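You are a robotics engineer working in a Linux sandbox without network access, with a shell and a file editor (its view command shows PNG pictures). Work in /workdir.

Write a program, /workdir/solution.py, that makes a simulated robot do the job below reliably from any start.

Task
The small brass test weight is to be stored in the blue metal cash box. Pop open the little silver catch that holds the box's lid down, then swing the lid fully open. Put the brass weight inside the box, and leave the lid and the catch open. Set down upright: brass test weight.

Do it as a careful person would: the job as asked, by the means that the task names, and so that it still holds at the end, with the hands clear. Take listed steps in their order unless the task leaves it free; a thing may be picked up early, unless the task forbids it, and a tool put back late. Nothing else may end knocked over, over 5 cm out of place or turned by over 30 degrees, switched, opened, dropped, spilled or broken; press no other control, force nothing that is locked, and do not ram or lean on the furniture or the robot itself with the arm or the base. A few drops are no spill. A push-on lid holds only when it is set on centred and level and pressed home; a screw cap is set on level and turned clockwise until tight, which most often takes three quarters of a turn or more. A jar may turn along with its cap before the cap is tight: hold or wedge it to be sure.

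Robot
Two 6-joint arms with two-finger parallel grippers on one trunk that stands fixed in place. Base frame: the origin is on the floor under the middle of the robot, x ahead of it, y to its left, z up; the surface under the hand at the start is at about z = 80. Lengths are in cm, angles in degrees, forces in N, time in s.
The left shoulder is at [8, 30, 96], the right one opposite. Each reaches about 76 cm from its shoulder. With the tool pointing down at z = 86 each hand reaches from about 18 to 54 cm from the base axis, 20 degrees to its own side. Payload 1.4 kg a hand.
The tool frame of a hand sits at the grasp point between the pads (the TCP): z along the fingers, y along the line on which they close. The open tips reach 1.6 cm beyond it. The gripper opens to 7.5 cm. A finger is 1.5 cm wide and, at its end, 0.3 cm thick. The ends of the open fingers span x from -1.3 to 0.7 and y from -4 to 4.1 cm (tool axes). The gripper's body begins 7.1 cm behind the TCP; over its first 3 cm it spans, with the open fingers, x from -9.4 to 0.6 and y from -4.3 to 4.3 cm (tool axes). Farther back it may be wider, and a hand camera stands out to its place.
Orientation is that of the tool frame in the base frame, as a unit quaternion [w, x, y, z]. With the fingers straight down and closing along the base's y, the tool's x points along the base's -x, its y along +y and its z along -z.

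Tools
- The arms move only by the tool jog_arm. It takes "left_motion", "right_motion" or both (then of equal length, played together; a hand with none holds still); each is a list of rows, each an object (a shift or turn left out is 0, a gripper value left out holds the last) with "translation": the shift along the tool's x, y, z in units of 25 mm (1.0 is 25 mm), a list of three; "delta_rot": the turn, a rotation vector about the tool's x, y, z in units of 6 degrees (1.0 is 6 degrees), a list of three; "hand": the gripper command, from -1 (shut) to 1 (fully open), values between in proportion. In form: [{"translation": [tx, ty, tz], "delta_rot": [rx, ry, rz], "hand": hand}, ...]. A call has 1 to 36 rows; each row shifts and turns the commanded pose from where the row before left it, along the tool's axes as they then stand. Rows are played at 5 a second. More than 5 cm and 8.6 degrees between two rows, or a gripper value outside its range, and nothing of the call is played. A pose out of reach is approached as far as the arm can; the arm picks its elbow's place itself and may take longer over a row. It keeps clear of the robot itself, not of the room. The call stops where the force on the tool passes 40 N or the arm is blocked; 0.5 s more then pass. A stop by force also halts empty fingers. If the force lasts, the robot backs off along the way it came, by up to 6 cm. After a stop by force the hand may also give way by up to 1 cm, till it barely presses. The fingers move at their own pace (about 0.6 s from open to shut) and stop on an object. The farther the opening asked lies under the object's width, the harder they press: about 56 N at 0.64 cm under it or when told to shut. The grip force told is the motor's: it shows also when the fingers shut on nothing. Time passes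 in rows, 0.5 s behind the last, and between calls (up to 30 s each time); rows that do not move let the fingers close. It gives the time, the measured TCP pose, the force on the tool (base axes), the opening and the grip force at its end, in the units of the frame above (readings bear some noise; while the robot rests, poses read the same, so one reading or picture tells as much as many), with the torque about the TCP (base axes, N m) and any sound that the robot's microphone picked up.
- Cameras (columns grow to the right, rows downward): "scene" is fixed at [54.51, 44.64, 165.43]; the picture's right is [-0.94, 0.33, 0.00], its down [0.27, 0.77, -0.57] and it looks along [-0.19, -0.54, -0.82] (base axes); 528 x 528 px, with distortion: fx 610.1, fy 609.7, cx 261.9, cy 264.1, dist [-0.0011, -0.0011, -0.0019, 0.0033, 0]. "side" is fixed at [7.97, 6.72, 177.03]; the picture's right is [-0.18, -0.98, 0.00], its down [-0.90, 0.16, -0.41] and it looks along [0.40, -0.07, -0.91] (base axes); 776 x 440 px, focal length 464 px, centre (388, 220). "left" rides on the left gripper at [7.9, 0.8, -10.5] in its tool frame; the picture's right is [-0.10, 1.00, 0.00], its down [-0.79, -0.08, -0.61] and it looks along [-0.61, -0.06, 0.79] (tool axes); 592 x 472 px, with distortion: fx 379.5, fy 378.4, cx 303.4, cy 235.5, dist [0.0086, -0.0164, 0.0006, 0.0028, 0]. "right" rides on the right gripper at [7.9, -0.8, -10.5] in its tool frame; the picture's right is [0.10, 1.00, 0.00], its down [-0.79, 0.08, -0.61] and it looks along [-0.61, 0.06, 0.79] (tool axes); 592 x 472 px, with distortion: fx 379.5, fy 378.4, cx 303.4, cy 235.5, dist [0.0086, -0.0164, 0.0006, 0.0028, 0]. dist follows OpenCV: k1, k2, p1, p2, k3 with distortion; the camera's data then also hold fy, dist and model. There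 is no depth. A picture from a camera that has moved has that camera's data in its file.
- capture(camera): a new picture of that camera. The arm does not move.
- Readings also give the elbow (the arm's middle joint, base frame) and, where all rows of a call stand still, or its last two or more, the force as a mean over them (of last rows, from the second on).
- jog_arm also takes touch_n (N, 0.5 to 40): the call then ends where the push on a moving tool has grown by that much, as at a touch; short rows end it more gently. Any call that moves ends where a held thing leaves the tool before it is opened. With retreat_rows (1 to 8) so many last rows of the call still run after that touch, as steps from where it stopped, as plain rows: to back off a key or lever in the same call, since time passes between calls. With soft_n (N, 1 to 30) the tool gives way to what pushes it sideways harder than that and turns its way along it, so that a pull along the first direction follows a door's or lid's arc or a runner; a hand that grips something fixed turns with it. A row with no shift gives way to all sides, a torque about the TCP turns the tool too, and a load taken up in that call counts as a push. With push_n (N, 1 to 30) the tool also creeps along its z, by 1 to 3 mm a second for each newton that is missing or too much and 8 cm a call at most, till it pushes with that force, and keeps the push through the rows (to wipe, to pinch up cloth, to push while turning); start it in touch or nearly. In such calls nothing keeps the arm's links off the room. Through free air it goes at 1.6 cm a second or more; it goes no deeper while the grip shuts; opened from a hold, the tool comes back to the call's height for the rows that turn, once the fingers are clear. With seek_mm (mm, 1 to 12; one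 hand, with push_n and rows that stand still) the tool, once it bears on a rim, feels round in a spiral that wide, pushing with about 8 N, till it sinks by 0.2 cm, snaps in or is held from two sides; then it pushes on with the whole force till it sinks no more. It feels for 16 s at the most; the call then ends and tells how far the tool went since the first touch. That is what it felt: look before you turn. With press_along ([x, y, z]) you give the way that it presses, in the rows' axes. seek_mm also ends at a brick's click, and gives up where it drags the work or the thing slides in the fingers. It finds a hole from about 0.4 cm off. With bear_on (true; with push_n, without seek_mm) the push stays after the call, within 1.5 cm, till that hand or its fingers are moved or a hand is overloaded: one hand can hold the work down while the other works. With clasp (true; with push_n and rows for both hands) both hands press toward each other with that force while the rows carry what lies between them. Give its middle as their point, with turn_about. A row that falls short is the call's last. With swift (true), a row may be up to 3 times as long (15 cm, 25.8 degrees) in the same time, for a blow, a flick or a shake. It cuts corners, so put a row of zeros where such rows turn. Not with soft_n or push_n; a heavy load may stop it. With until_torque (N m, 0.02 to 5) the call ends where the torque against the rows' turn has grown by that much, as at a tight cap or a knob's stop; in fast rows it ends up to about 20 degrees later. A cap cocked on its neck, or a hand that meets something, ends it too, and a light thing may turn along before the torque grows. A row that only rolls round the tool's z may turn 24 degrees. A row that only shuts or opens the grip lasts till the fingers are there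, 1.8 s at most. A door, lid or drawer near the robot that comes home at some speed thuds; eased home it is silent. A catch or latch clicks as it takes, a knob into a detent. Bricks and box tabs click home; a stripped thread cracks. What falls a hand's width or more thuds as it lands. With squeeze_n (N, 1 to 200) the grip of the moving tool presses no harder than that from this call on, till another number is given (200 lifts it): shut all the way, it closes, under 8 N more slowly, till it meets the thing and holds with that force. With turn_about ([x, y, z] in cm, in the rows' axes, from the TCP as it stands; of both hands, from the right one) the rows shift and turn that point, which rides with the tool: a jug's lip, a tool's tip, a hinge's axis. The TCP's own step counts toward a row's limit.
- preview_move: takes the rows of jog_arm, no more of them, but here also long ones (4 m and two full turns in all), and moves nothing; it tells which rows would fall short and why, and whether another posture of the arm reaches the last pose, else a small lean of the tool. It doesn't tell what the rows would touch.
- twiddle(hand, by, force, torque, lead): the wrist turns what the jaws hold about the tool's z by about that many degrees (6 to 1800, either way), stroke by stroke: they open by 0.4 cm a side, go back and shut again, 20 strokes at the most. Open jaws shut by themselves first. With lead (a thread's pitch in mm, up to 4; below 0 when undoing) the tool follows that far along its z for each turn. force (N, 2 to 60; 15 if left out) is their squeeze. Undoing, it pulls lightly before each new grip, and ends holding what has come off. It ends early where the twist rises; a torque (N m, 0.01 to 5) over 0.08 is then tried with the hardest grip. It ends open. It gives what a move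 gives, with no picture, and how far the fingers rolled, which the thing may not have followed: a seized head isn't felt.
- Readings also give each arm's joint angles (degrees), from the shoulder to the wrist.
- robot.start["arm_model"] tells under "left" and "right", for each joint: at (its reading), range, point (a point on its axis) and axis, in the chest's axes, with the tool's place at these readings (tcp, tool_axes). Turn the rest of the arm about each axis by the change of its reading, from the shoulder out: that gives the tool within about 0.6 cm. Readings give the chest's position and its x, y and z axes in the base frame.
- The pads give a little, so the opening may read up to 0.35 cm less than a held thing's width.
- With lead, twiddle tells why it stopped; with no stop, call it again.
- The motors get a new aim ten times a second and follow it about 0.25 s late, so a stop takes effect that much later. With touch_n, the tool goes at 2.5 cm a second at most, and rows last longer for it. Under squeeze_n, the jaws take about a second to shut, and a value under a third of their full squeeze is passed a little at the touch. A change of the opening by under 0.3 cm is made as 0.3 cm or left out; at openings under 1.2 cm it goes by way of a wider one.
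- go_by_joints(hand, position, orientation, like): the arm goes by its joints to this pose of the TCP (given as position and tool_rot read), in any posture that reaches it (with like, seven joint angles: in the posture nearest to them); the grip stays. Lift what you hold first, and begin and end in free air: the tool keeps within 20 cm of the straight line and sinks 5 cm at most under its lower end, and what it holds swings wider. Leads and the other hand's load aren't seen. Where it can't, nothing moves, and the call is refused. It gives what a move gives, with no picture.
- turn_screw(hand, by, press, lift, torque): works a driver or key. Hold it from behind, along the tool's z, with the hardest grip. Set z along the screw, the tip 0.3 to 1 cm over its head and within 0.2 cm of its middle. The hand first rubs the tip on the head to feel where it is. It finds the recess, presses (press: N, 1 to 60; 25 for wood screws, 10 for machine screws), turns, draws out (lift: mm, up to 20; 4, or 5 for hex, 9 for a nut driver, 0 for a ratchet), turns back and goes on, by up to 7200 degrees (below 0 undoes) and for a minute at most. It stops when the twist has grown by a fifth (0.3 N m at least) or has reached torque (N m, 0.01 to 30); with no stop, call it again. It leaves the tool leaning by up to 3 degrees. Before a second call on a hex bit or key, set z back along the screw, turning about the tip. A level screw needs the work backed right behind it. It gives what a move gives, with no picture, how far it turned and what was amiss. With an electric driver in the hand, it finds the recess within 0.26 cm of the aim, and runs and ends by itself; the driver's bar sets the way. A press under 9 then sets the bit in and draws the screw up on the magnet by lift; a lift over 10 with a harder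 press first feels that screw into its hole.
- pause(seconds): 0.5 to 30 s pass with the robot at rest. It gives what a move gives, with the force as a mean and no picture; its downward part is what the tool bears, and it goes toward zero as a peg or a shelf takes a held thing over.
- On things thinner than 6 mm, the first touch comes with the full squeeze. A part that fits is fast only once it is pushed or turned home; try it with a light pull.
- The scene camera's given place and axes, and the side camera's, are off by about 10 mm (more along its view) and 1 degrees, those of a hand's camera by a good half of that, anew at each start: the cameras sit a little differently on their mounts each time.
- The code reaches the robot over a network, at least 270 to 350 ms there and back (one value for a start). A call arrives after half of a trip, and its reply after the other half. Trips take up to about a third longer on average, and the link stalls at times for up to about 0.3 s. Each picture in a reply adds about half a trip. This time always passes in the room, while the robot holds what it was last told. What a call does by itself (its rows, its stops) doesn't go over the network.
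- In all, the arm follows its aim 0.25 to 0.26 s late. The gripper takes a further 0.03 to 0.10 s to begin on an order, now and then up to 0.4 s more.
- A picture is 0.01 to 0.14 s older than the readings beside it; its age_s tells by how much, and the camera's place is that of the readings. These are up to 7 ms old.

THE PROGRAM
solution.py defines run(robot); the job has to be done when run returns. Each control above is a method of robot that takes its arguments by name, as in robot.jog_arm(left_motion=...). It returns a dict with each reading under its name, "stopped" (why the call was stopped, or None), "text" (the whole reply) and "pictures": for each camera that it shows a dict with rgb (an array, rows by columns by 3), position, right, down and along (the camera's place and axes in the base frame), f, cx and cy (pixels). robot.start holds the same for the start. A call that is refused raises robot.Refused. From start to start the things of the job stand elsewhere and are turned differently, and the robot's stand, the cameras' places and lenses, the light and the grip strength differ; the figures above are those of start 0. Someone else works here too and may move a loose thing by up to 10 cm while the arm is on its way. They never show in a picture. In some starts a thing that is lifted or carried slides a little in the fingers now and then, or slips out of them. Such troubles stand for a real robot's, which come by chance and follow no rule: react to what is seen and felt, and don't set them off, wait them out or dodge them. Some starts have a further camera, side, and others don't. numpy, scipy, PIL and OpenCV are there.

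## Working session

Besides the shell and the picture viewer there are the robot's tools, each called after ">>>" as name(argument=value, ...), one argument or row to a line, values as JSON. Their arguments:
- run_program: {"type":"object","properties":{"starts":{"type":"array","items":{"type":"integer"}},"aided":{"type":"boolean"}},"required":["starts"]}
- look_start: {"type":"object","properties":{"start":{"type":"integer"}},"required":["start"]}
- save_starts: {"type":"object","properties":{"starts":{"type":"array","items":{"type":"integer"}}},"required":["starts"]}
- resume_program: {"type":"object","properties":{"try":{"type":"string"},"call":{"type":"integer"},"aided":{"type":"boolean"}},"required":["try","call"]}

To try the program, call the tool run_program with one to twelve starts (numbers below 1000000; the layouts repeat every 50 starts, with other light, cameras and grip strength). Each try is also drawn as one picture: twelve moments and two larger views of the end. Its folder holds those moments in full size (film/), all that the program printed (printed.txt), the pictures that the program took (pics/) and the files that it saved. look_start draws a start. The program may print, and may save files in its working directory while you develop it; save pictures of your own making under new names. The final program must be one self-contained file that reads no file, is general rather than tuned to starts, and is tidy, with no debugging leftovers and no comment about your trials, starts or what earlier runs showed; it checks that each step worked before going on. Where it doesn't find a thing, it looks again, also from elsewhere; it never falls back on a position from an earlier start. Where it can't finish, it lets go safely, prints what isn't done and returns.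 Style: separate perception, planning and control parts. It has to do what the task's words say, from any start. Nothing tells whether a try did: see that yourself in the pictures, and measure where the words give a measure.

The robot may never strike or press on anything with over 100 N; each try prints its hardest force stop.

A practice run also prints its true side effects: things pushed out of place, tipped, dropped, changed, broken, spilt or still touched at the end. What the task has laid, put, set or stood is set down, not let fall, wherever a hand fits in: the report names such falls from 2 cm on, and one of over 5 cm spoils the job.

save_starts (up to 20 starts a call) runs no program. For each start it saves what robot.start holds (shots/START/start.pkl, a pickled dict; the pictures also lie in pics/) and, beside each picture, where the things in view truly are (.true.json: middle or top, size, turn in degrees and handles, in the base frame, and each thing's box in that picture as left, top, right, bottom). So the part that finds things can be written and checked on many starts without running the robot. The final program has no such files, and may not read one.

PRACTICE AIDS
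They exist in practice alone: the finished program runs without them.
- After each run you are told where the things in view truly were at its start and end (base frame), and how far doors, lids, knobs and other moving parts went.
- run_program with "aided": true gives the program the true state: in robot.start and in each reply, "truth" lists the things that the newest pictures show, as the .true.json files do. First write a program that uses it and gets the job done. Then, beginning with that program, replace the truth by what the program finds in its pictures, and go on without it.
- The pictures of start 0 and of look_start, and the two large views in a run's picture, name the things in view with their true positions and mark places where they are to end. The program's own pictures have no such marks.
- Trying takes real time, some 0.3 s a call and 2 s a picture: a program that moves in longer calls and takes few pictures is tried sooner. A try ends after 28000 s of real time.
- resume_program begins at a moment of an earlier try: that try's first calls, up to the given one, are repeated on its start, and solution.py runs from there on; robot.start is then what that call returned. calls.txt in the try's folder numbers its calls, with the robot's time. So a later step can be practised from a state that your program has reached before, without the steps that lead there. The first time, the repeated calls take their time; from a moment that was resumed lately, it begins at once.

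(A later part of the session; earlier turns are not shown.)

```bash
cd /workdir && cat src/d_catch.py src/e_lid.py; cat dev/wrap.py; cat lg.sh mk.sh; cat dev/ed.py
```

```text
# ---- The catch ----

class CatchModel:
    """Tells how far fingers that move past the shut box turn its catch."""

    ANGLES = np.linspace(0.0, CATCH_OPEN, 31)
    LOW, CELL, SHAPE = np.array([-5.0, -11.0, 2.6]), 0.1, np.array([72, 36, 66])
    LONGEST_JUMP = 4
    # Of each part, only this range of y counts: a finger that merely grazes a part slides off it.
    SURE_HOLD = ((-8.7, -8.4), (-8.7, -8.5), (-8.7, -8.4), (-10.2, -8.9))

    def __init__(self):
        cells = self.LOW + self.CELL * grid(*[np.arange(n) + 0.5 for n in self.SHAPE])
        self.blocked = np.zeros(len(cells), np.int32)
        for bit, angle in enumerate(self.ANGLES):
            for block, (front, back) in zip(CATCH, self.SURE_HOLD):
                core = (cells[:, 1] > front) & (cells[:, 1] < back)
                self.blocked[core & (block.moved(catch_frame(angle)).distance(cells) < 0)] |= 1 << bit
        self.blocked[np.minimum(SHUT_BOX.distance(cells), PIN.distance(cells)) < 0.04] = (1 << len(self.ANGLES)) - 1

    def push(self, angle, rotations, places):
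        """The catch's angle after each of the places (..., steps, 3) of the TCP, and whether the tool gets there."""
        skin = np.rint(SKIN @ np.swapaxes(rotations, -1, -2) / self.CELL).astype(np.int32)
        places = np.floor((places - self.LOW) / self.CELL).astype(np.int32)
        index = np.full(places.shape[:-2], round(angle / self.ANGLES[1]))
        going, angles, reached = np.ones(index.shape, bool), [], []
        for step in range(places.shape[-2]):
            cell = 0
            for axis, size in enumerate(self.SHAPE):
                cell = cell * int(size) + np.clip(skin[..., axis] + places[..., step, axis, None], 0, int(size) - 1)
            free = (~np.bitwise_or.reduce(self.blocked[cell], -1) & ((1 << len(self.ANGLES)) - 1)) >> index
            jump = np.log2(np.maximum(free & -free, 1)).astype(int)
            going = going & (free > 0) & (jump <= (self.LONGEST_JUMP if step else 0))
            index = index + jump * going
            angles.append(self.ANGLES[index])
            reached.append(going)
        return np.stack(angles, -1), np.stack(reached, -1)

    def follow(self, angle, poses):
        """The catch's angle after the tool has gone through some poses."""
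        for T in np.concatenate([line(A, B, 0.15) for A, B in zip(poses, poses[1:])]):
            cells = np.clip((apply(T, SKIN) - self.LOW) / self.CELL, 0, self.SHAPE - 1).astype(int)
            blocked = self.blocked[np.ravel_multi_index(cells.T, self.SHAPE)]
            blocked = np.bitwise_or.reduce(blocked[blocked != (1 << len(self.ANGLES)) - 1])
            index = round(angle / self.ANGLES[1])
            free = [k for k in range(index, len(self.ANGLES)) if not blocked >> k & 1] + [len(self.ANGLES) - 1]
            if free[0] - index <= self.LONGEST_JUMP:
                angle = self.ANGLES[free[0]]
        return angle


class Stroke:
    """A straight push of the shut fingers on the catch, in the box's frame."""

    def __init__(self, side, start, way, length, angle, score):
        self.side, self.start, self.way, self.length, self.angle, self.score = side, start, way, length, angle, score
        self.hover = shifted(start, -HOVER * way)


HOVER = 1.5
WOBBLES = 0.22 * np.r_[[np.zeros(3)], grid((-1, 1), (-1, 1), (-1, 1))]


def plan_stroke(model, arm, box, angle, space, now, failed=()):
    """The push that turns the catch farthest from this angle, even if the fingers are a little off.

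    It keeps away from the strokes that have failed.
    """
    travel, goal = np.arange(-2.1, 4.0, 0.15), CATCH_OPEN if angle > 22 else 40.0

    def strokes(numbers):
        return holding(box[:3, :3].T @ attitude(numbers), TIP, numbers[:, 3:6]), unit(numbers[:, 6:])

    def outcome(T, way):
        places = T[:, None, None, :3, 3] + WOBBLES[:, None] + travel[:, None] * way[:, None, None]
        angles, reached = model.push(angle, T[:, None, :3, :3], places)
        angles = np.minimum(angles, goal)
        useful = np.where(reached & (angles < angles[..., -1:]), travel + 0.15, travel[0]).max(-1)
        return angles, np.minimum(np.quantile(useful, 0.8, axis=1) + 0.2, travel[-1])

    def judge(numbers):
        T, way = strokes(numbers)
        room = np.minimum(*(arm.solve(box @ shifted(T, s * way))[1] for s in (travel[0] - HOVER, 1.0)))

        def score(chosen):
            angles, end = outcome(T[chosen], way[chosen])
            marks = np.stack([np.full(len(chosen), travel[0] - HOVER), end + 0.5], 1)
            q, ends = arm.solve(box @ shifted(T[chosen, None], marks[..., None] * way[chosen, None]))
            fingers, rest = space.gaps(arm, q, 0.0)
            effort = np.maximum(angles[..., 3:] - angles[..., :-3] - 11.0, 0).sum(-1).mean(-1) / 3
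            spread = (angles.std(1) * np.gradient(angles.mean(1), axis=-1)).sum(-1) / (goal - angle + 5)
            gain = 0.6 * angles[..., -1].mean(-1) + 0.4 * angles[..., -1].min(-1) - goal
            alike = sum(np.exp(-(norm(rotation_vector(T[chosen, :3, :3] @ other.start[:3, :3].T)) / 30) ** 2)
                        for other in failed)
            return ((gain - effort * (0.25 + 0.5 * norm(way[chosen, :2])) - spread) / 4 - 1.5 * alike
                    - 8 * np.maximum(way[chosen, 1] - 0.03, 0)
                    + 2 * reward(np.minimum(ends.min(-1), room[chosen]) - 2, 8.0)
                    + 2 * reward(rest.min(-1) - 0.7, 1.5) + 2 * reward(fingers[:, 0] - 0.5, 1.0)
                    - 0.006 * norm(q[:, 0] - now))
        return reachable_first(room - 2, score, 700)

    random = np.random.default_rng(0)
    turns = scatter(30000, (-75, 75), (-85, 45), (-180, 180))
    pointing = attitude(turns)[:, :, 2] @ box[:3, :3]
    turns, pointing = turns[pointing[:, 1] > -0.6], pointing[pointing[:, 1] > -0.6]
    results = []
    for spot in ((0.7, -8.6, 8.5), (0.4, -9.9, 6.0)):
        spots = at(catch_frame(angle), spot) + 0.35 * random.normal(size=turns.shape)
        slope = np.radians(random.uniform(0.7 * angle - 10, 25 + angle, len(turns)))
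        ways = np.c_[-np.cos(slope), np.minimum(pointing[:, 1], 0) * np.sin(slope), -np.sin(slope)]
        seeds = np.c_[turns, spots, unit(ways) + 0.12 * random.normal(size=turns.shape)]
        results.append(evolve(judge, seeds, np.array([10, 10, 20] + [0.35] * 3 + [0.15] * 3), rounds=8, size=130))
    numbers, score = max(results, key=lambda result: result[1])
    T, way = strokes(numbers[None])
    angles, end = outcome(T, way)
    return Stroke(arm.side, shifted(T[0], travel[0] * way[0]), way[0], end[0] - travel[0], angles[0, :, -1], score)


# ---- The lid ----

PAD = np.array([(x, 0.0, z) for z in np.arange(TIP[2], -1.5, -0.15)
                for x in np.arange(FINGER_BACK, np.interp(-z, -FINGER[:, 0], FINGER[:, 1]) - 0.05, -0.15)])
PUSHERS = np.r_[SKIN[::3], finger_points(0.0)[:, :3]]
FOOT_RADIUS = norm(BODY.half[:2])
LONGEST_NUDGE = 2.6


class Swing:
    """A way to move the lid or the whole box, in the box's frame.

    The tool goes from `hover` to the start of the first leg, along the legs and on to `leave`. With an
    `opening`, it pinches the tab, which is then `held` wide; without, its shut fingers push.
    """

    def __init__(self, side, score, hover, legs, leave, opening=0.0, held=0.0):
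        self.side, self.score, self.hover, self.legs, self.leave = side, score, hover, legs, leave
        self.opening, self.held = opening, held

    def slide(self):
        """The box's new pose, where it goes along with the tool."""
        return self.legs[-1][-1] @ inverse(self.legs[0][0])


def swing_gaps(arm, q, width, lids, space):
    """Clearance of the fingers from the lid at its poses and from all else, and of the rest of the arm from anything."""
    centres, radii = arm.spheres(q, width)
    fingers, rest = split_gaps(space.distance(centres), radii)
    on_lid, beside_lid = split_gaps(LID.distance(apply(inverse(lids), centres)), radii)
    return on_lid, fingers, np.minimum(rest, beside_lid)


def plan_pinch(arm, box, motion, space, now):
    """The best way to move the lid by its tab: held by its faces, or by its ends, about which it can turn.

    `motion` gives the lid's poses in the box's frame for shares of the way.
    """
    def swings(numbers, spin, shares):
        by_ends = spin % 180 != 0
        R = turn(Z, spin) @ rotation(numbers[:, :3] * (1, 0, 1)) @ DOWN @ turn(Y, numbers[:, 1])
        heights = PAD @ R[:, 2].T
        heights -= heights.min(0)
        weights = np.clip((1.6 - heights) / 0.3, 0, 1)
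        weights /= weights.sum(0)
        local = weights.T @ PAD
        spot = np.c_[TAB.middle[0] + np.clip(numbers[:, 3], -1.6, 1.6) * (not by_ends),
                     np.full(len(R), TAB.middle[1]), TAB.low[2] + 0.4 + (weights * heights).sum(0)]
        pivot = (numbers[:, 4:5] * shares + numbers[:, 5:6] * 4 * shares * (1 - shares)) * by_ends
        path = motion(shares) @ holding(turn(X, pivot) @ R[:, None], local[:, None], spot[:, None])
        hover = motion(0.0) @ shifted(holding(R, local, spot), 3.0 * unit(Z - R[:, :, 2]))
        leave = shifted(path[:, -1], 3.5 * unit(0.5 * motion(1.0)[:3, 2] - path[:, -1, :3, 2]))
        return np.concatenate([hover[:, None], path, leave[:, None]], 1), pivot

    def judge_of(spin, held):
        shares = np.linspace(0, 1, 9)
        lids = box @ motion(np.r_[0, shares, 1])

        def judge(numbers):
            path, pivot = swings(numbers, spin, shares)
            q, room = arm.solve(box @ path)

            def score(chosen):
                on_lid, fingers, rest = swing_gaps(arm, q[chosen], held, lids, space)
                askew = norm(numbers[chosen][:, [0, 2]])
                return (2 * reward(room[chosen].min(-1) - 1.5, 8.0) + 2 * reward(rest.min(-1) - 0.7, 1.8)
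                        + reward(np.minimum(on_lid, fingers).min(-1) + 0.05, 0.3) - (askew / 9) ** 2
                        - 0.008 * np.abs(np.diff(pivot[chosen])).sum(-1) - 0.001 * norm(q[chosen, 0] - now))
            return reachable_first(room.min(-1) - 1.5, score, 250)
        return judge

    best = None
    for spin, held, opening in ((0, 0.8, 3.4), (180, 0.8, 3.4), (90, 5.0, FULL_WIDTH), (270, 5.0, FULL_WIDTH)):
        seeds = scatter(1500, (-5, 5), (-70, 70), (-5, 5), (-1.6, 1.6), (-10, 110), (-20, 20))
        numbers, score = evolve(judge_of(spin, held), seeds, np.array([3, 8, 3, 0.8, 12, 8]), size=70)
        if best is None or score > best.score:
            path = swings(numbers[None], spin, np.linspace(0, 1, 52))[0][0]
            best = Swing(arm.side, score, path[0], [path[1:-1]], path[-1], opening, held)
    return best


def swinging(lid):
    """The lid's motion from an angle to its stop."""
    return lambda shares: lid_frame(lid + (LID_OPEN - 0.5 - lid) * np.asarray(shares))


def sliding(move):
    """The shut lid's motion while the box slides to a pose in its present frame."""
    return lambda shares: blend(np.eye(4), move, shares)


def wall_pushes(inside_too):
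    """Spots on the box's walls, the directions into the walls there, and the directions in which a finger can push."""
    rows = []
    for half, facing in itertools.product((BODY.half, INSIDE.half)[:1 + inside_too], range(0, 360, 90)):
        R, outer = turn(Z, facing), half is BODY.half
        depth, length = np.abs(half @ R)[:2]
        for share, skew in itertools.product(np.linspace(-1, 1, 7), (-20.0, 0.0, 20.0)):
            into = R[:, 0] * (-1 if outer else 1)
            spot = R @ (depth, share * (length - (1.3 if outer else 2.5)), 5.0)
            rows.append((spot, into, rotate(turn(Z, skew), into)))
    return np.moveaxis(np.array(rows), 1, 0)


def plan_nudge(arm, box, move, lid, catch, space, now):
    """The push of the shut fingers on a wall that best slides the box toward a pose in its present frame."""
    spots, normals, forces = wall_pushes(lid > 80)
    twists = np.c_[forces[:, :2], np.cross(spots, forces)[:, 2] / FOOT_RADIUS]
    wanted = np.r_[move[:2, 3], FOOT_RADIUS * math.radians(heading(move))]
    lengths = np.clip(twists @ wanted / norm(twists) ** 2, 0.0, LONGEST_NUDGE)
    left = (norm(wanted - lengths[:, None] * twists) / max(norm(wanted), 0.1)) ** 2
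    spins = np.degrees(lengths * twists[:, 2] / FOOT_RADIUS)
    moves = pose(turn(Z, spins), rotate(turn(Z, spins / 2), lengths[:, None] * forces))
    fittings = Space(box_fittings(lid, catch) + box_blocks(lid)[1:])

    def pushes(numbers):
        push, R = numbers[:, 3].astype(int), box[:3, :3].T @ attitude(numbers)
        fingers = (PUSHERS - TIP) @ np.swapaxes(R, -1, -2) + spots[push, None]
        ahead = (((fingers - spots[push, None]) * normals[push, None]).sum(-1) * (fingers[..., 2] < LID.high[2] + 0.3)).max(-1)
        start = holding(R, TIP, spots[push] - ahead[:, None] * normals[push])
        hover = shifted(start, -2.5 * normals[push])
        return np.stack([hover, start, moves[push] @ start, moves[push] @ hover], 1), push, ahead

    def judge(numbers):
        path, push, ahead = pushes(numbers)
        q, room = arm.solve(box @ path)

        def score(chosen):
            fingers, rest = space.gaps(arm, q[chosen, :2], 0.0)
            beside = fittings.distance(apply(path[chosen, 1], PUSHERS), False).min(-1)
            return (2 * reward(room[chosen].min(-1) - 1.5, 8.0) + 2 * reward(rest.min(-1) - 0.7, 1.8)
                    + reward(np.minimum(fingers[:, 0], beside) - 0.4, 0.8) - np.maximum(ahead[chosen] - 0.8, 0)
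                    - 3.0 * left[push[chosen]] - 0.001 * norm(q[chosen, 0] - now))
        return reachable_first(room.min(-1) - 1.5, score, 700)

    useful = np.flatnonzero(left < 0.75)
    if not len(useful):
        return None
    seeds = np.c_[scatter(4000, (-85, 85), (-95, 50), (-180, 180)), np.resize(useful, 4000)]
    numbers, score = evolve(judge, seeds, np.array([10, 10, 20, 0]), size=120)
    path = pushes(numbers[None])[0][0]
    return Swing(arm.side, score, path[0], [through(path[1:3])], path[3])


def lid_resting_on(points):
    """The angle at which the lid rests on points (..., n, 3), and how far under it they reach."""
    y, z = HINGE[1] - points[..., 1], points[..., 2] - HINGE[2]
    radius = np.hypot(y, z)
    depth = np.minimum(HINGE[1] - LID.low[1] - radius, LID.high[0] - np.abs(points[..., 0]))
    angles = np.degrees(np.arctan2(z, y) + (HINGE[2] - LID.low[2]) / np.maximum(radius, 1.0))
    return np.where(depth > 0, angles, 0.0).max(-1), depth.max(-1)


def about_hinge(R, x, radius, polar):
    """Tool poses with the fingertips at a radius and an angle about the hinge."""
    polar = np.radians(polar)
    x, y, z = np.broadcast_arrays(x, HINGE[1] - radius * np.cos(polar), HINGE[2] + radius * np.sin(polar))
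    return holding(R, TIP, np.stack([x, y, z], -1))


def plan_prise(arm, box, catch, space, now):
    """The best way to swing the lid with the fingertips under its pin.

    They slip on under the lid itself only when it is steep: earlier, their friction would drag the box along.
    """
    catch_blocks = [block.moved(catch_frame(catch)) for block in CATCH]

    def swings(numbers, shares):
        R = box[:3, :3].T @ attitude(numbers)
        skin = (SKIN - TIP) @ np.swapaxes(R, -1, -2)
        tip = np.c_[numbers[:, 3], BODY.low[1] - 0.05 - skin[..., 1].max(-1), np.zeros(len(R))]
        skin = skin + tip[:, None]
        under = np.minimum(PIN.high[0] + 0.15 - np.abs(skin[..., 0]), skin[..., 1] - PIN.low[1] + 0.2)
        tip[:, 2] = PIN.low[2] - 0.45 - np.where(under > 0, skin[..., 2], 0.0).max(-1)
        first = np.degrees(np.arctan2(tip[:, 2:] - HINGE[2], HINGE[1] - tip[:, 1:2]))
        radius = (np.hypot(HINGE[1] - tip[:, 1:2], tip[:, 2:] - HINGE[2])
                  - np.interp(shares, (0.05, 0.4, 0.75), (0.0, 0.15, 1.0)) * numbers[:, 4:5])
        spins = numbers[:, None, 5:8] * shares[:, None] + numbers[:, None, 8:11] * (4 * shares * (1 - shares))[:, None]
        R = rotation(spins) @ R[:, None]

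        def poses(last):
            return about_hinge(R, tip[:, :1], radius, first + (last - first) * shares)

        path = poses(2 * LID_OPEN + 2.0 - lid_resting_on(apply(poses(LID_OPEN)[:, -1], PUSHERS))[0][:, None])
        hover = shifted(path[:, 0], -3.0 * Y)
        leave = shifted(path[:, -1], 3.5 * unit(-path[:, -1, :3, 2] - Y))
        return np.concatenate([hover[:, None], path, leave[:, None]], 1), skin

    shares = np.array([0.0, 0.1, 0.25, 0.4, 0.6, 0.75, 0.88, 1.0])

    def judge(numbers):
        path, skin = swings(numbers, shares)
        q, room = arm.solve(box @ path)

        def score(chosen):
            angles, depth = lid_resting_on(apply(path[chosen], PUSHERS))
            angles = np.maximum(angles, LID_OPEN * np.r_[0.0, shares, 1.0])
            _, fingers, rest = swing_gaps(arm, q[chosen], 0.0, box @ lid_frame(angles), space)
            near = apply(path[chosen, :2], SKIN)
            beside = np.min([block.distance(near) for block in catch_blocks], 0).min((-1, -2))
            overlap = np.min([np.minimum(0.9 - np.abs(skin[chosen, :, 0] + shift), skin[chosen, :, 1] - PIN.low[1]).max(-1)
                              for shift in (-0.7, 0.7)], 0)
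            slope = np.degrees(np.arcsin(-path[chosen, 1, 2, 2]))
            return (2 * reward(room[chosen].min(-1) - 1.5, 8.0) + 2 * reward(rest.min(-1) - 0.7, 1.8)
                    + reward(fingers[:, 3:].min(-1), 0.6) + 2 * reward(beside + 0.2, 0.7) + 2 * reward(overlap - 0.3, 0.55)
                    + 2 * reward(depth[:, 6:-1].min(-1) - 1.0, 1.0) - (np.maximum(slope - 5, 0) / 20) ** 2
                    - 0.004 * norm(numbers[chosen, 5:]) - 0.1 * numbers[chosen, 4] - 0.001 * norm(q[chosen, 0] - now))
        return reachable_first(room.min(-1) - 1.5, score, 400)

    turns = scatter(120000, (-100, 100), (-100, 100), (-180, 180))
    R = attitude(turns)
    turns = turns[(np.abs(R[:, 2, 2] + 0.25) < 0.3) & (R[:, :, 2] @ box[:3, 1] > -0.1) & (np.abs(R[:, 2, 1]) > 0.6)]
    turns = turns[arm.solve(holding(attitude(turns), TIP, at(box, (0, -8.5, 6.5))))[1] > 1.5][:1200]
    if not len(turns):
        return None
    seeds = np.c_[turns, scatter(len(turns), (-0.5, 0.8), (2, 3), *[(-25, 25)] * 3, *[(-4, 4)] * 3)]
    numbers, score = evolve(judge, seeds, np.array([6, 6, 10, 0.3, 0.3] + [10] * 3 + [5] * 3), rounds=12, size=110)
    path = swings(numbers[None], np.linspace(0, 1, 55))[0][0]
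    return Swing(arm.side, score, path[0], [path[1:7], path[6:-1]], path[-1])


def plan_shove(arm, box, lid, space, now):
    """The best way to push a partly open lid on to its stop with the shut fingers."""
    def swings(numbers, shares):
        R = rotation(numbers[:, None, 5:8] * shares[:, None]) @ (box[:3, :3].T @ attitude(numbers))[:, None]
        x, radius = numbers[:, 3:4], numbers[:, 4:5]
        wanted = polar = lid - 7.0 + (LID_OPEN + 8.5 - lid) * shares
        for _ in range(2):
            polar = polar + wanted - lid_resting_on(apply(about_hinge(R, x, radius, polar), PUSHERS))[0]
        path = about_hinge(R, x, radius, polar)
        hover, leave = (shifted(path[:, end], -2.0 * path[:, end, :3, 2] - 1.5 * lid_frame(angle)[:3, 2])
                        for end, angle in ((0, lid), (-1, LID_OPEN)))
        return np.concatenate([hover[:, None], path, leave[:, None]], 1)

    def judge(numbers):
        path = swings(numbers, np.linspace(0, 1, 4))
        q, room = arm.solve(box @ path)

        def score(chosen):
            angles, depth = lid_resting_on(apply(path[chosen], PUSHERS))
            angles[:, :2], angles[:, -1] = lid, LID_OPEN
            on_lid, fingers, rest = swing_gaps(arm, q[chosen], 0.0, box @ lid_frame(angles), space)
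            return (2 * reward(room[chosen].min(-1) - 1.5, 8.0) + 2 * reward(rest.min(-1) - 0.7, 1.8)
                    + reward(np.minimum(fingers.min(-1), on_lid[:, 0]) - 0.3, 1.2)
                    + 2 * reward(depth[:, 1:-1].min(-1) - 1.0, 1.2) - 0.03 * np.abs(numbers[chosen, 3])
                    - 0.08 * np.abs(numbers[chosen, 4] - 13.0) - 0.004 * norm(numbers[chosen, 5:])
                    - 0.001 * norm(q[chosen, 0] - now))
        return reachable_first(room.min(-1) - 1.5, score, 400)

    seeds = scatter(3000, (-90, 90), (-100, 40), (-180, 180), (-9, 9), (11, 14.5), *[(-10, 10)] * 3)
    numbers, score = evolve(judge, seeds, np.array([10, 10, 20, 2.5, 0.7, 8, 8, 8]), rounds=7, size=110)
    path = swings(numbers[None], np.linspace(0, 1, 25))[0]
    return Swing(arm.side, score, path[0], [path[1:-1]], path[-1])

import pickle, time as _time, traceback
np.set_printoptions(suppress=True,precision=2,linewidth=200)
DEV={'truth':{},'views':[],'t':0}
def _things(r):
    t=r.get('truth')
    if t is None: return {}
    out={k['name']:dict(k) for k in (t['things'] if isinstance(t,dict) else t)}
    for k in out.values():
        if 'centre' not in k and 'top' in k: k['centre']=k['top']
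    return out
class Spy:
    def __init__(s,robot): s.r=robot;s.start=robot.start;s.Refused=robot.Refused;DEV['truth'].update(_things(robot.start));s.n=0
    def __getattr__(s,name):
        def call(**kw):
            r=getattr(s.r,name)(**kw);s.n+=1;DEV['n']=s.n;DEV['truth'].update(_things(r));DEV['t']=r.get('time',DEV['t'])
            for l in r['text'].split('\n'):
                if 'heard' in l: log('    '+l)
            return r
        return call
def tbox():
    T=DEV['truth']
    y=np.array(T['float box lid']['pivot'][:2])-T['float box catch']['pivot'][:2]
    return pose(turn(Z,math.degrees(math.atan2(y[1],y[0]))-90),[*T['float box']['centre'][:2],80])
def tstate():
    T=DEV['truth']
    if not T: return ''
    g=lambda n,k:T.get(n,{}).get(k)
    f=lambda v:','.join(map(str,v or []))
    return f"T[c{g('float box catch','now')} l{g('float box lid','now')} b{f((g('float box','centre') or [])[:2])},{g('float box','yaw')} w{f(g('brass test weight','centre'))}/{g('brass test weight','tilt')}]"
def trace(cls,name,fn):
    old=getattr(cls,name)
    def new(self,*a,**k):
        r=old(self,*a,**k)
        m=fn(self,r,*a,**k)
        if m: log(f"#{DEV.get('n')} {name} {m}")
        return r
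    setattr(cls,name,new)
def tip_in_box(h): return at(inverse(h.tracker.box())@h.pose,TIP)
LOG=[]
def log(m): LOG.append(m)
def finish():
    open('log.txt','w').write('\n'.join(LOG)+'\n'); pickle.dump(DEV['views'],open('views.pkl','wb'))
if VERBOSE>1:
    trace(Hand,'play',lambda s,r,*a,**k:f"{s.side[0]} tip{tip_in_box(s)} lag{s.tracker.box()[:3,:3].T@(s.pose-s.arm.tool(s.aim-s.offset))[:3,3]} w{s.width} {tstate()}")
def keep(view,**k):
    DEV['views'].append(dict(n=DEV['n'],pic=dict(rgb=view.rgb,f=view.focal[0],fy=view.focal[1],cx=view.centre[0],cy=view.centre[1],dist=view.distortion,right=view.frame[:3,0],down=view.frame[:3,1],along=view.frame[:3,2],position=view.frame[:3,3]),free=np.packbits(view.free),name=view.name,truth=copy.deepcopy(DEV['truth']),**k))
def _see(s,fit,view,*a,**k):
    keep(view,rel=fit.relative,good=fit.is_good(),lid=s.lid,catch=s.catch,pred=inverse(s.camera(view))@s.box,kind='box')
    if fit.is_good() and fit.surprise<3 and fit.quality>1.7 and VERBOSE<1: return
    return f"{view.name[0]} {'ok' if fit.is_good() else 'BAD'} s{fit.support:.2f} c{fit.contrast:.2f} d{fit.detail:.2f} sur{fit.surprise:.1f} box{s.tracker.state[:3]} lid{s.lid}"
trace(Scene,'see_box',_see)
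def _pc(s,r,hand,p): return f"{p.side} {p.score:.1f} {p.angle.min():.0f}-{p.angle.max():.0f} tip{at(p.start,TIP)} way{p.way} len{p.length:.1f} z{p.start[:3,2]} x{p.start[:3,0]} slack{hand.slack/hand.SLACK}"
if VERBOSE: trace(Job,'push_catch',_pc)
_ce=catch_evidence
def catch_evidence(view,rel,lid):
    r=_ce(view,rel,lid);DEV['ev']=f"seen {CATCH_ANGLES[r.argmax()]:.0f} ({r.max():.1f}) asp{catch_aspect(inverse(rel)[:3,3]):.1f}";return r
def home(s): return f"home[{norm(s.home[:3,3]):.1f},{heading(s.home):.0f}]"
_rc=Scene.read_catch
def _rc2(s,v,f):
    b=s.catch;_rc(s,v,f);log(f"#{DEV.get('n')} read_catch exp {b:.0f} {DEV['ev']} -> {s.catch:.0f} {tstate()}")
Scene.read_catch=_rc2
trace(Job,'swing',lambda s,r,hand,p,q:f"{p.side} w{p.held} legs{len(p.legs)} {p.score:.1f} {tstate()}")
def mstr(r): return f"{'stay' if r[0] is None else (r[0][:2,3].round(1).tolist(),round(heading(r[0])))} {r[1]}"
trace(Planner,'place_for_catch',lambda s,r:mstr(r))
trace(Planner,'place_for_lid',lambda s,r:mstr(r))
trace(Job,'drag_box',lambda s,r,*a:f"{home(s.scene)} {tstate()}")
trace(Job,'open_lid',lambda s,r,*a:f"{s.scene.lid} {home(s.scene)} {tstate()}")
trace(Scene,'find_box',lambda s,r,*a:f"{r} {s.tracker.state[:3]} lid{s.lid} edge{s.edge or 0:.1f} {home(s)} {tstate()}")
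def wstr(W): return 'None' if W is None else f"{at(W,(0,0,3.05))} up{W[2,2]:.0f}"
_fw=find_weight
def find_weight(view,camera,box,lid,*a):
    r=_fw(view,camera,box,lid,*a);keep(view,kind='weight',camera=camera,box=box,lid=lid,W=r[0],match=r[1])
    log(f"#{DEV.get('n')}  weight {view.name} {r[1]:.2f} {wstr(r[0])}");return r
_fl=find_load
def find_load(view,mount,grasp):
    r=_fl(view,mount,grasp);keep(view,kind='load',mount=mount,grasp=grasp,G=r[0],match=r[1])
    log(f"#{DEV.get('n')}  load {r[1]:.2f} shift{at(inverse(r[0]),WEIGHT_CORE)-at(inverse(grasp),WEIGHT_CORE)} turn{rotation_vector(r[0][:3,:3].T@grasp[:3,:3])} {tstate()}");return r
def hstr(h): return f"{h.side[0]} p{math.degrees(math.atan2(-h.grasp[0,2],-h.grasp[2,2])):.0f}{'K'*int(h.grasp[2,3]>4.5)} {h.score:.1f} {h.rest[:2,3]}"
trace(Job,'pick_up',lambda s,r,hand,h:f"{hstr(h)} w{hand.width} strain{hand.strain} {tstate()}")
trace(Job,'put_down',lambda s,r,hand,h:f"{hstr(h)} {tstate()}")
def print(*a): log(f"#{DEV.get('n')} PRINT "+' '.join(map(str,a))+' '+tstate())
_run=run
def run(robot):
    t=_time.time();robot=Spy(robot)
    try: _run(robot)
    except Exception: log(traceback.format_exc()[-900:])
    log(f"END calls {DEV.get('n')} t{DEV['t']} cpu{_time.process_time():.0f} real{_time.time()-t:.0f} "+tstate());finish()
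#!/bin/bash
# usage: lg.sh run [pattern to drop]
for d in /workdir/runs/$1_start${2:-*}; do echo "== $(basename $d)"; grep -v " play " $d/log.txt | grep -v "see_box . ok\|  weight s[ci]\|exp 0 seen 0\|place_for.* stay" | sed 's/ tip\[.*//; s/,83.0\/0\]/]/; s/^#//' | cut -c1-150; done
#!/bin/bash
# usage: mk.sh verbose [devfile]
cd /workdir; (cat src/*.py; echo "VERBOSE=$1"; cat dev/wrap.py $2) > solution.py; python3 -c "import solution"
def sub(path, a, b, n=1):
    path='/workdir/src/'+{'a':'a_geometry','b':'b_perception','c':'c_planning','d':'d_catch','e':'e_lid','f':'f_weight','g':'g_control','h':'h_job'}[path]+'.py'
    s=open(path).read(); assert s.count(a)>=1,(path,a); open(path,'w').write(s.replace(a,b,n))
def between(path, a, b, new):
    path='/workdir/src/'+{'a':'a_geometry','b':'b_perception','c':'c_planning','d':'d_catch','e':'e_lid','f':'f_weight','g':'g_control','h':'h_job'}[path]+'.py'
    s=open(path).read(); i=s.index(a); j=s.index(b,i+1); open(path,'w').write(s[:i]+new+s[j:])
```

```bash
cd /workdir && for s in 24 36; do ./lg.sh 016 $s; done
```

```text
== 016_start24
10 find_box True [ 60.02 -12.2  156.78] lid0.0 edge49.5 home[0.0,0] T[c0.0 l-0.0 b60.6,-11.5,157.0 w72.9,4.8]
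41 read_catch exp 45 seen 50 (12.4) asp2.0 -> 50 T[c50.6 l-0.0 b60.6,-11.5,157.0 w72.9,4.8]
41 push_catch left -2.6 35-40
65 read_catch exp 80 seen 80 (12.2) asp2.0 -> 80 T[c78.9 l-0.0 b60.5,-11.5,158.0 w72.9,4.8]
65 push_catch left -2.2 75-80
90 swing left w0.8 legs1 -0.1 T[c79.0 l105.0 b60.4,-11.4,157.0 w72.9,4.8]
92 open_lid 105.0 home[0.4,-1] T[c79.0 l105.0 b60.4,-11.4,157.0 w72.9,4.8]
95 find_box True [ 60.23 -11.72 156.81] lid105.0 edge49.5 home[0.4,-0] T[c79.0 l105.0 b60.4,-11.4,157.0 w72.9,4.8]
100  weight left 0.67 [73.93  3.99 82.49] up1
102  weight left 0.83 [73.35  4.24 82.88] up1
115 pick_up l p-60K -3.9 [72.82  4.6 ] w3.79 strain[ 0.02 -1.78 -2.21 -4.58 -0.18 -0.06] T[c79.0 l105.0 b60.4,-11.4,157.0 w67.4,6.8,90.2/4]
116  load 0.76 shift[-0.8   0.06 -0.24] turn[-0.   -1.18  0.  ] T[c79.0 l105.0 b60.4,-11.4,157.0 w67.4,6.8,90.2/4]
    heard: thud
117 PRINT A step failed: the left arm was stopped: stopped in row 12 (left hand): the held thing left the tool; the commanded pose is now the measured
121 find_box True [ 60.18 -11.76 156.89] lid105.0 edge49.5 home[0.4,-0] T[c79.0 l105.0 b60.4,-11.4,157.0 w56.9,-9.0,83.3/0]
124 find_box True [ 60.16 -11.73 157.05] lid105.0 edge49.5 home[0.5,-0] T[c79.0 l105.0 b60.3,-11.4,157.0 w56.8,-9.0,83.3/0]
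126 open_lid 105.0 home[0.5,-0] T[c79.0 l105.0 b60.3,-11.4,157.0 w56.8,-9.0,83.3/0]
129 find_box True [ 60.17 -11.76 157.08] lid105.0 edge49.5 home[0.5,-0] T[c79.0 l105.0 b60.3,-11.4,157.0 w56.8,-9.0,83.3/0]
137  weight right 0.91 [58.86 -9.86 82.7 ] up1
139  weight right 0.89 [58.61 -8.62 83.84] up1
154 pick_up r p-24 -0.4 [56.61 -9.53] w3.44 strain[-0.12 -3.    3.5  -5.    0.18 -0.6 ] T[c79.1 l105.0 b60.3,-11.4,157.0 w56.7,-8.3,88.2/3]
155  load 0.87 shift[ 0.62  0.07 -0.45] turn[-0.  -0.3 -0. ] T[c79.1 l105.0 b60.3,-11.4,157.0 w56.7,-8.3,88.2/3]
161 see_box r BAD s0.41 c0.29 d0.55 sur2.0 box[ 60.66 -11.68 157.38] lid105.0
162  load 0.84 shift[ 0.45  0.08 -0.58] turn[ 0.   -0.26 -0.  ] T[c79.1 l105.0 b60.3,-11.4,157.0 w54.8,-9.7,88.0/5]
176  weight right 0.83 [56.41 -9.95 82.83] up1
176 put_down r p-24 -1.7 [ 56.03 -10.01] T[c79.1 l105.0 b60.3,-11.4,157.0 w54.6,-10.3,83.3/0]
178 PRINT A step failed: the right arm was stopped: stopped in row 24 (right hand): the arm was blocked; the commanded pose is now the measured one. T
184 find_box True [ 61.41  -9.99 157.3 ] lid105.0 edge49.5 home[2.1,-0] T[c79.3 l96.4 b60.3,-11.6,157.0 w54.6,-10.7,83.3/0]
188 find_box True [ 61.38 -10.05 157.28] lid105.0 edge49.5 home[2.1,-0] T[c79.3 l96.4 b60.3,-11.6,157.0 w54.6,-10.7,83.3/0]
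190 open_lid 105.0 home[2.1,-0] T[c79.3 l96.4 b60.3,-11.6,157.0 w54.6,-10.7,83.3/0]
191 PRINT The weight stands in the open box. T[c79.3 l96.4 b60.3,-11.6,157.0 w54.6,-10.7,83.3/0]
END calls 191 t437.7 cpu145 real724 T[c79.3 l96.4 b60.3,-11.6,157.0 w54.6,-10.7,83.3/0]
== 016_start36
10 find_box True [62.75 -0.77 52.11] lid0.0 edge40.3 home[0.0,0] T[c0.0 l-0.0 b62.4,-0.8,52.0 w53.8,34.0]
38 read_catch exp 40 seen 4 (11.5) asp1.9 -> 4 T[c4.2 l-0.0 b62.4,-0.8,52.0 w53.8,34.0]
38 push_catch right -2.9 37-40
58 read_catch exp 5 seen 6 (10.0) asp1.9 -> 6 T[c7.6 l-0.0 b62.4,-0.8,52.0 w53.8,34.0]
58 push_catch right -4.3 27-40
58 PRINT A step failed: the catch does not follow. T[c7.6 l-0.0 b62.4,-0.8,52.0 w53.8,34.0]
62 find_box True [62.41 -0.44 51.99] lid0.0 edge40.3 home[0.0,0] T[c7.6 l-0.0 b62.4,-0.8,52.0 w53.8,34.0]
65 find_box True [62.46 -0.5  52.12] lid0.0 edge40.3 home[0.0,0] T[c7.6 l-0.0 b62.4,-0.8,52.0 w53.8,34.0]
70 read_catch exp 6 seen 8 (10.9) asp2.0 -> 8 T[c7.6 l-0.0 b62.4,-0.8,52.0 w53.8,34.0]
93 read_catch exp 8 seen 10 (10.2) asp2.0 -> 10 T[c10.3 l-0.0 b62.4,-0.8,52.0 w53.8,34.0]
93 push_catch right -2.5 40-40
112 read_catch exp 11 seen 16 (11.2) asp1.9 -> 16 T[c15.1 l-0.0 b62.4,-0.8,52.0 w53.8,34.0]
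112 push_catch right -2.3 40-40
134 read_catch exp 16 seen 18 (12.4) asp1.9 -> 18 T[c18.8 l-0.0 b62.4,-0.8,52.0 w53.8,34.0]
134 push_catch right -2.2 40-40
134 PRINT A step failed: the catch does not follow. T[c18.8 l-0.0 b62.4,-0.8,52.0 w53.8,34.0]
138 find_box True [62.41 -0.5  51.77] lid0.0 edge40.3 home[0.0,0] T[c18.8 l-0.0 b62.4,-0.8,52.0 w53.8,34.0]
141 find_box True [62.43 -0.53 51.99] lid0.0 edge40.3 home[0.0,0] T[c18.8 l-0.0 b62.4,-0.8,52.0 w53.8,34.0]
146 read_catch exp 18 seen 22 (2.7) asp1.0 -> 18 T[c18.8 l-0.0 b62.4,-0.8,52.0 w53.8,34.0]
169 read_catch exp 19 seen 24 (3.1) asp1.0 -> 24 T[c26.0 l-0.0 b62.4,-0.8,52.0 w53.8,34.0]
169 push_catch right -1.9 40-40
199 read_catch exp 29 seen 80 (13.8) asp2.0 -> 80 T[c80.0 l-0.0 b62.4,-0.8,52.0 w53.8,34.0]
199 push_catch right -2.3 80-80
199 place_for_lid ([-0.7, 2.5], -9) right
219 swing right w0.0 legs1 -0.0 T[c80.0 l-0.0 b60.5,0.3,43.0 w53.8,34.0]
224 find_box True [60.44  0.62 42.51] lid0.0 edge40.3 home[2.3,10] T[c80.0 l-0.0 b60.5,0.3,43.0 w53.8,34.0]
226 drag_box home[2.3,10] T[c80.0 l-0.0 b60.5,0.3,43.0 w53.8,34.0]
260 swing right w0.0 legs2 -1.1 T[c80.0 l105.0 b60.6,0.4,43.0 w53.8,34.0]
262 open_lid 105.0 home[2.1,9] T[c80.0 l105.0 b60.6,0.4,43.0 w53.8,34.0]
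265 find_box True [60.46  0.74 42.83] lid105.0 edge40.3 home[2.4,9] T[c80.0 l105.0 b60.6,0.4,43.0 w53.8,34.0]
273  weight left 0.98 [53.99 33.91 83.18] up1
275  weight left 0.96 [53.97 33.48 83.  ] up1
286 pick_up l p18 -0.1 [53.95 34.4 ] w3.85 strain[-0.02 -1.94 -1.15 -0.58  2.3  -0.  ] T[c80.0 l105.0 b60.6,0.4,43.0 w53.0,32.0,89.7/1]
287  load 0.97 shift[-0.22 -0.03 -0.08] turn[-0.   -3.25 -0.  ] T[c80.0 l105.0 b60.6,0.4,43.0 w53.0,32.0,89.7/1]
292  load 0.97 shift[-0.3  -0.04  0.01] turn[-0.   -2.17  0.  ] T[c80.0 l105.0 b60.6,0.4,43.0 w46.5,16.9,90.1/1]
309  weight left 0.99 [46.09 14.65 83.14] up1
309 put_down l p18 -0.2 [46.25 14.74] T[c80.0 l105.0 b60.6,0.4,43.0 w46.0,14.6]
313  weight right 0.94 [46.69 14.72 82.68] up1
315  weight right 0.93 [46.8  14.53 83.  ] up1
327 pick_up r p-30 -0.3 [46.09 14.65] w3.82 strain[-0.05 -1.58 -0.82 -2.29  0.11 -0.1 ] T[c80.0 l105.0 b60.6,0.4,43.0 w43.6,11.9,88.8/1]
328  load 0.89 shift[0.66 0.01 0.66] turn[-0.    1.94 -0.  ] T[c80.0 l105.0 b60.6,0.4,43.0 w43.5,11.8,88.7/1]
332  load 0.76 shift[0.65 0.02 0.66] turn[ 0.    1.59 -0.  ] T[c80.0 l105.0 b60.6,0.4,43.0 w55.4,-4.4,92.4/8]
347  weight right 0.90 [57.51 -3.51 82.72] up1
347 put_down r p-30 -1.2 [56.81 -3.86] T[c80.0 l105.0 b60.6,0.4,43.0 w56.5,-3.9,83.3/0]
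348 PRINT The weight stands in the open box. T[c80.0 l105.0 b60.6,0.4,43.0 w56.5,-3.9,83.3/0]
END calls 348 t679.4 cpu175 real1023 T[c80.0 l105.0 b60.6,0.4,43.0 w56.5,-3.9,83.3/0]
```

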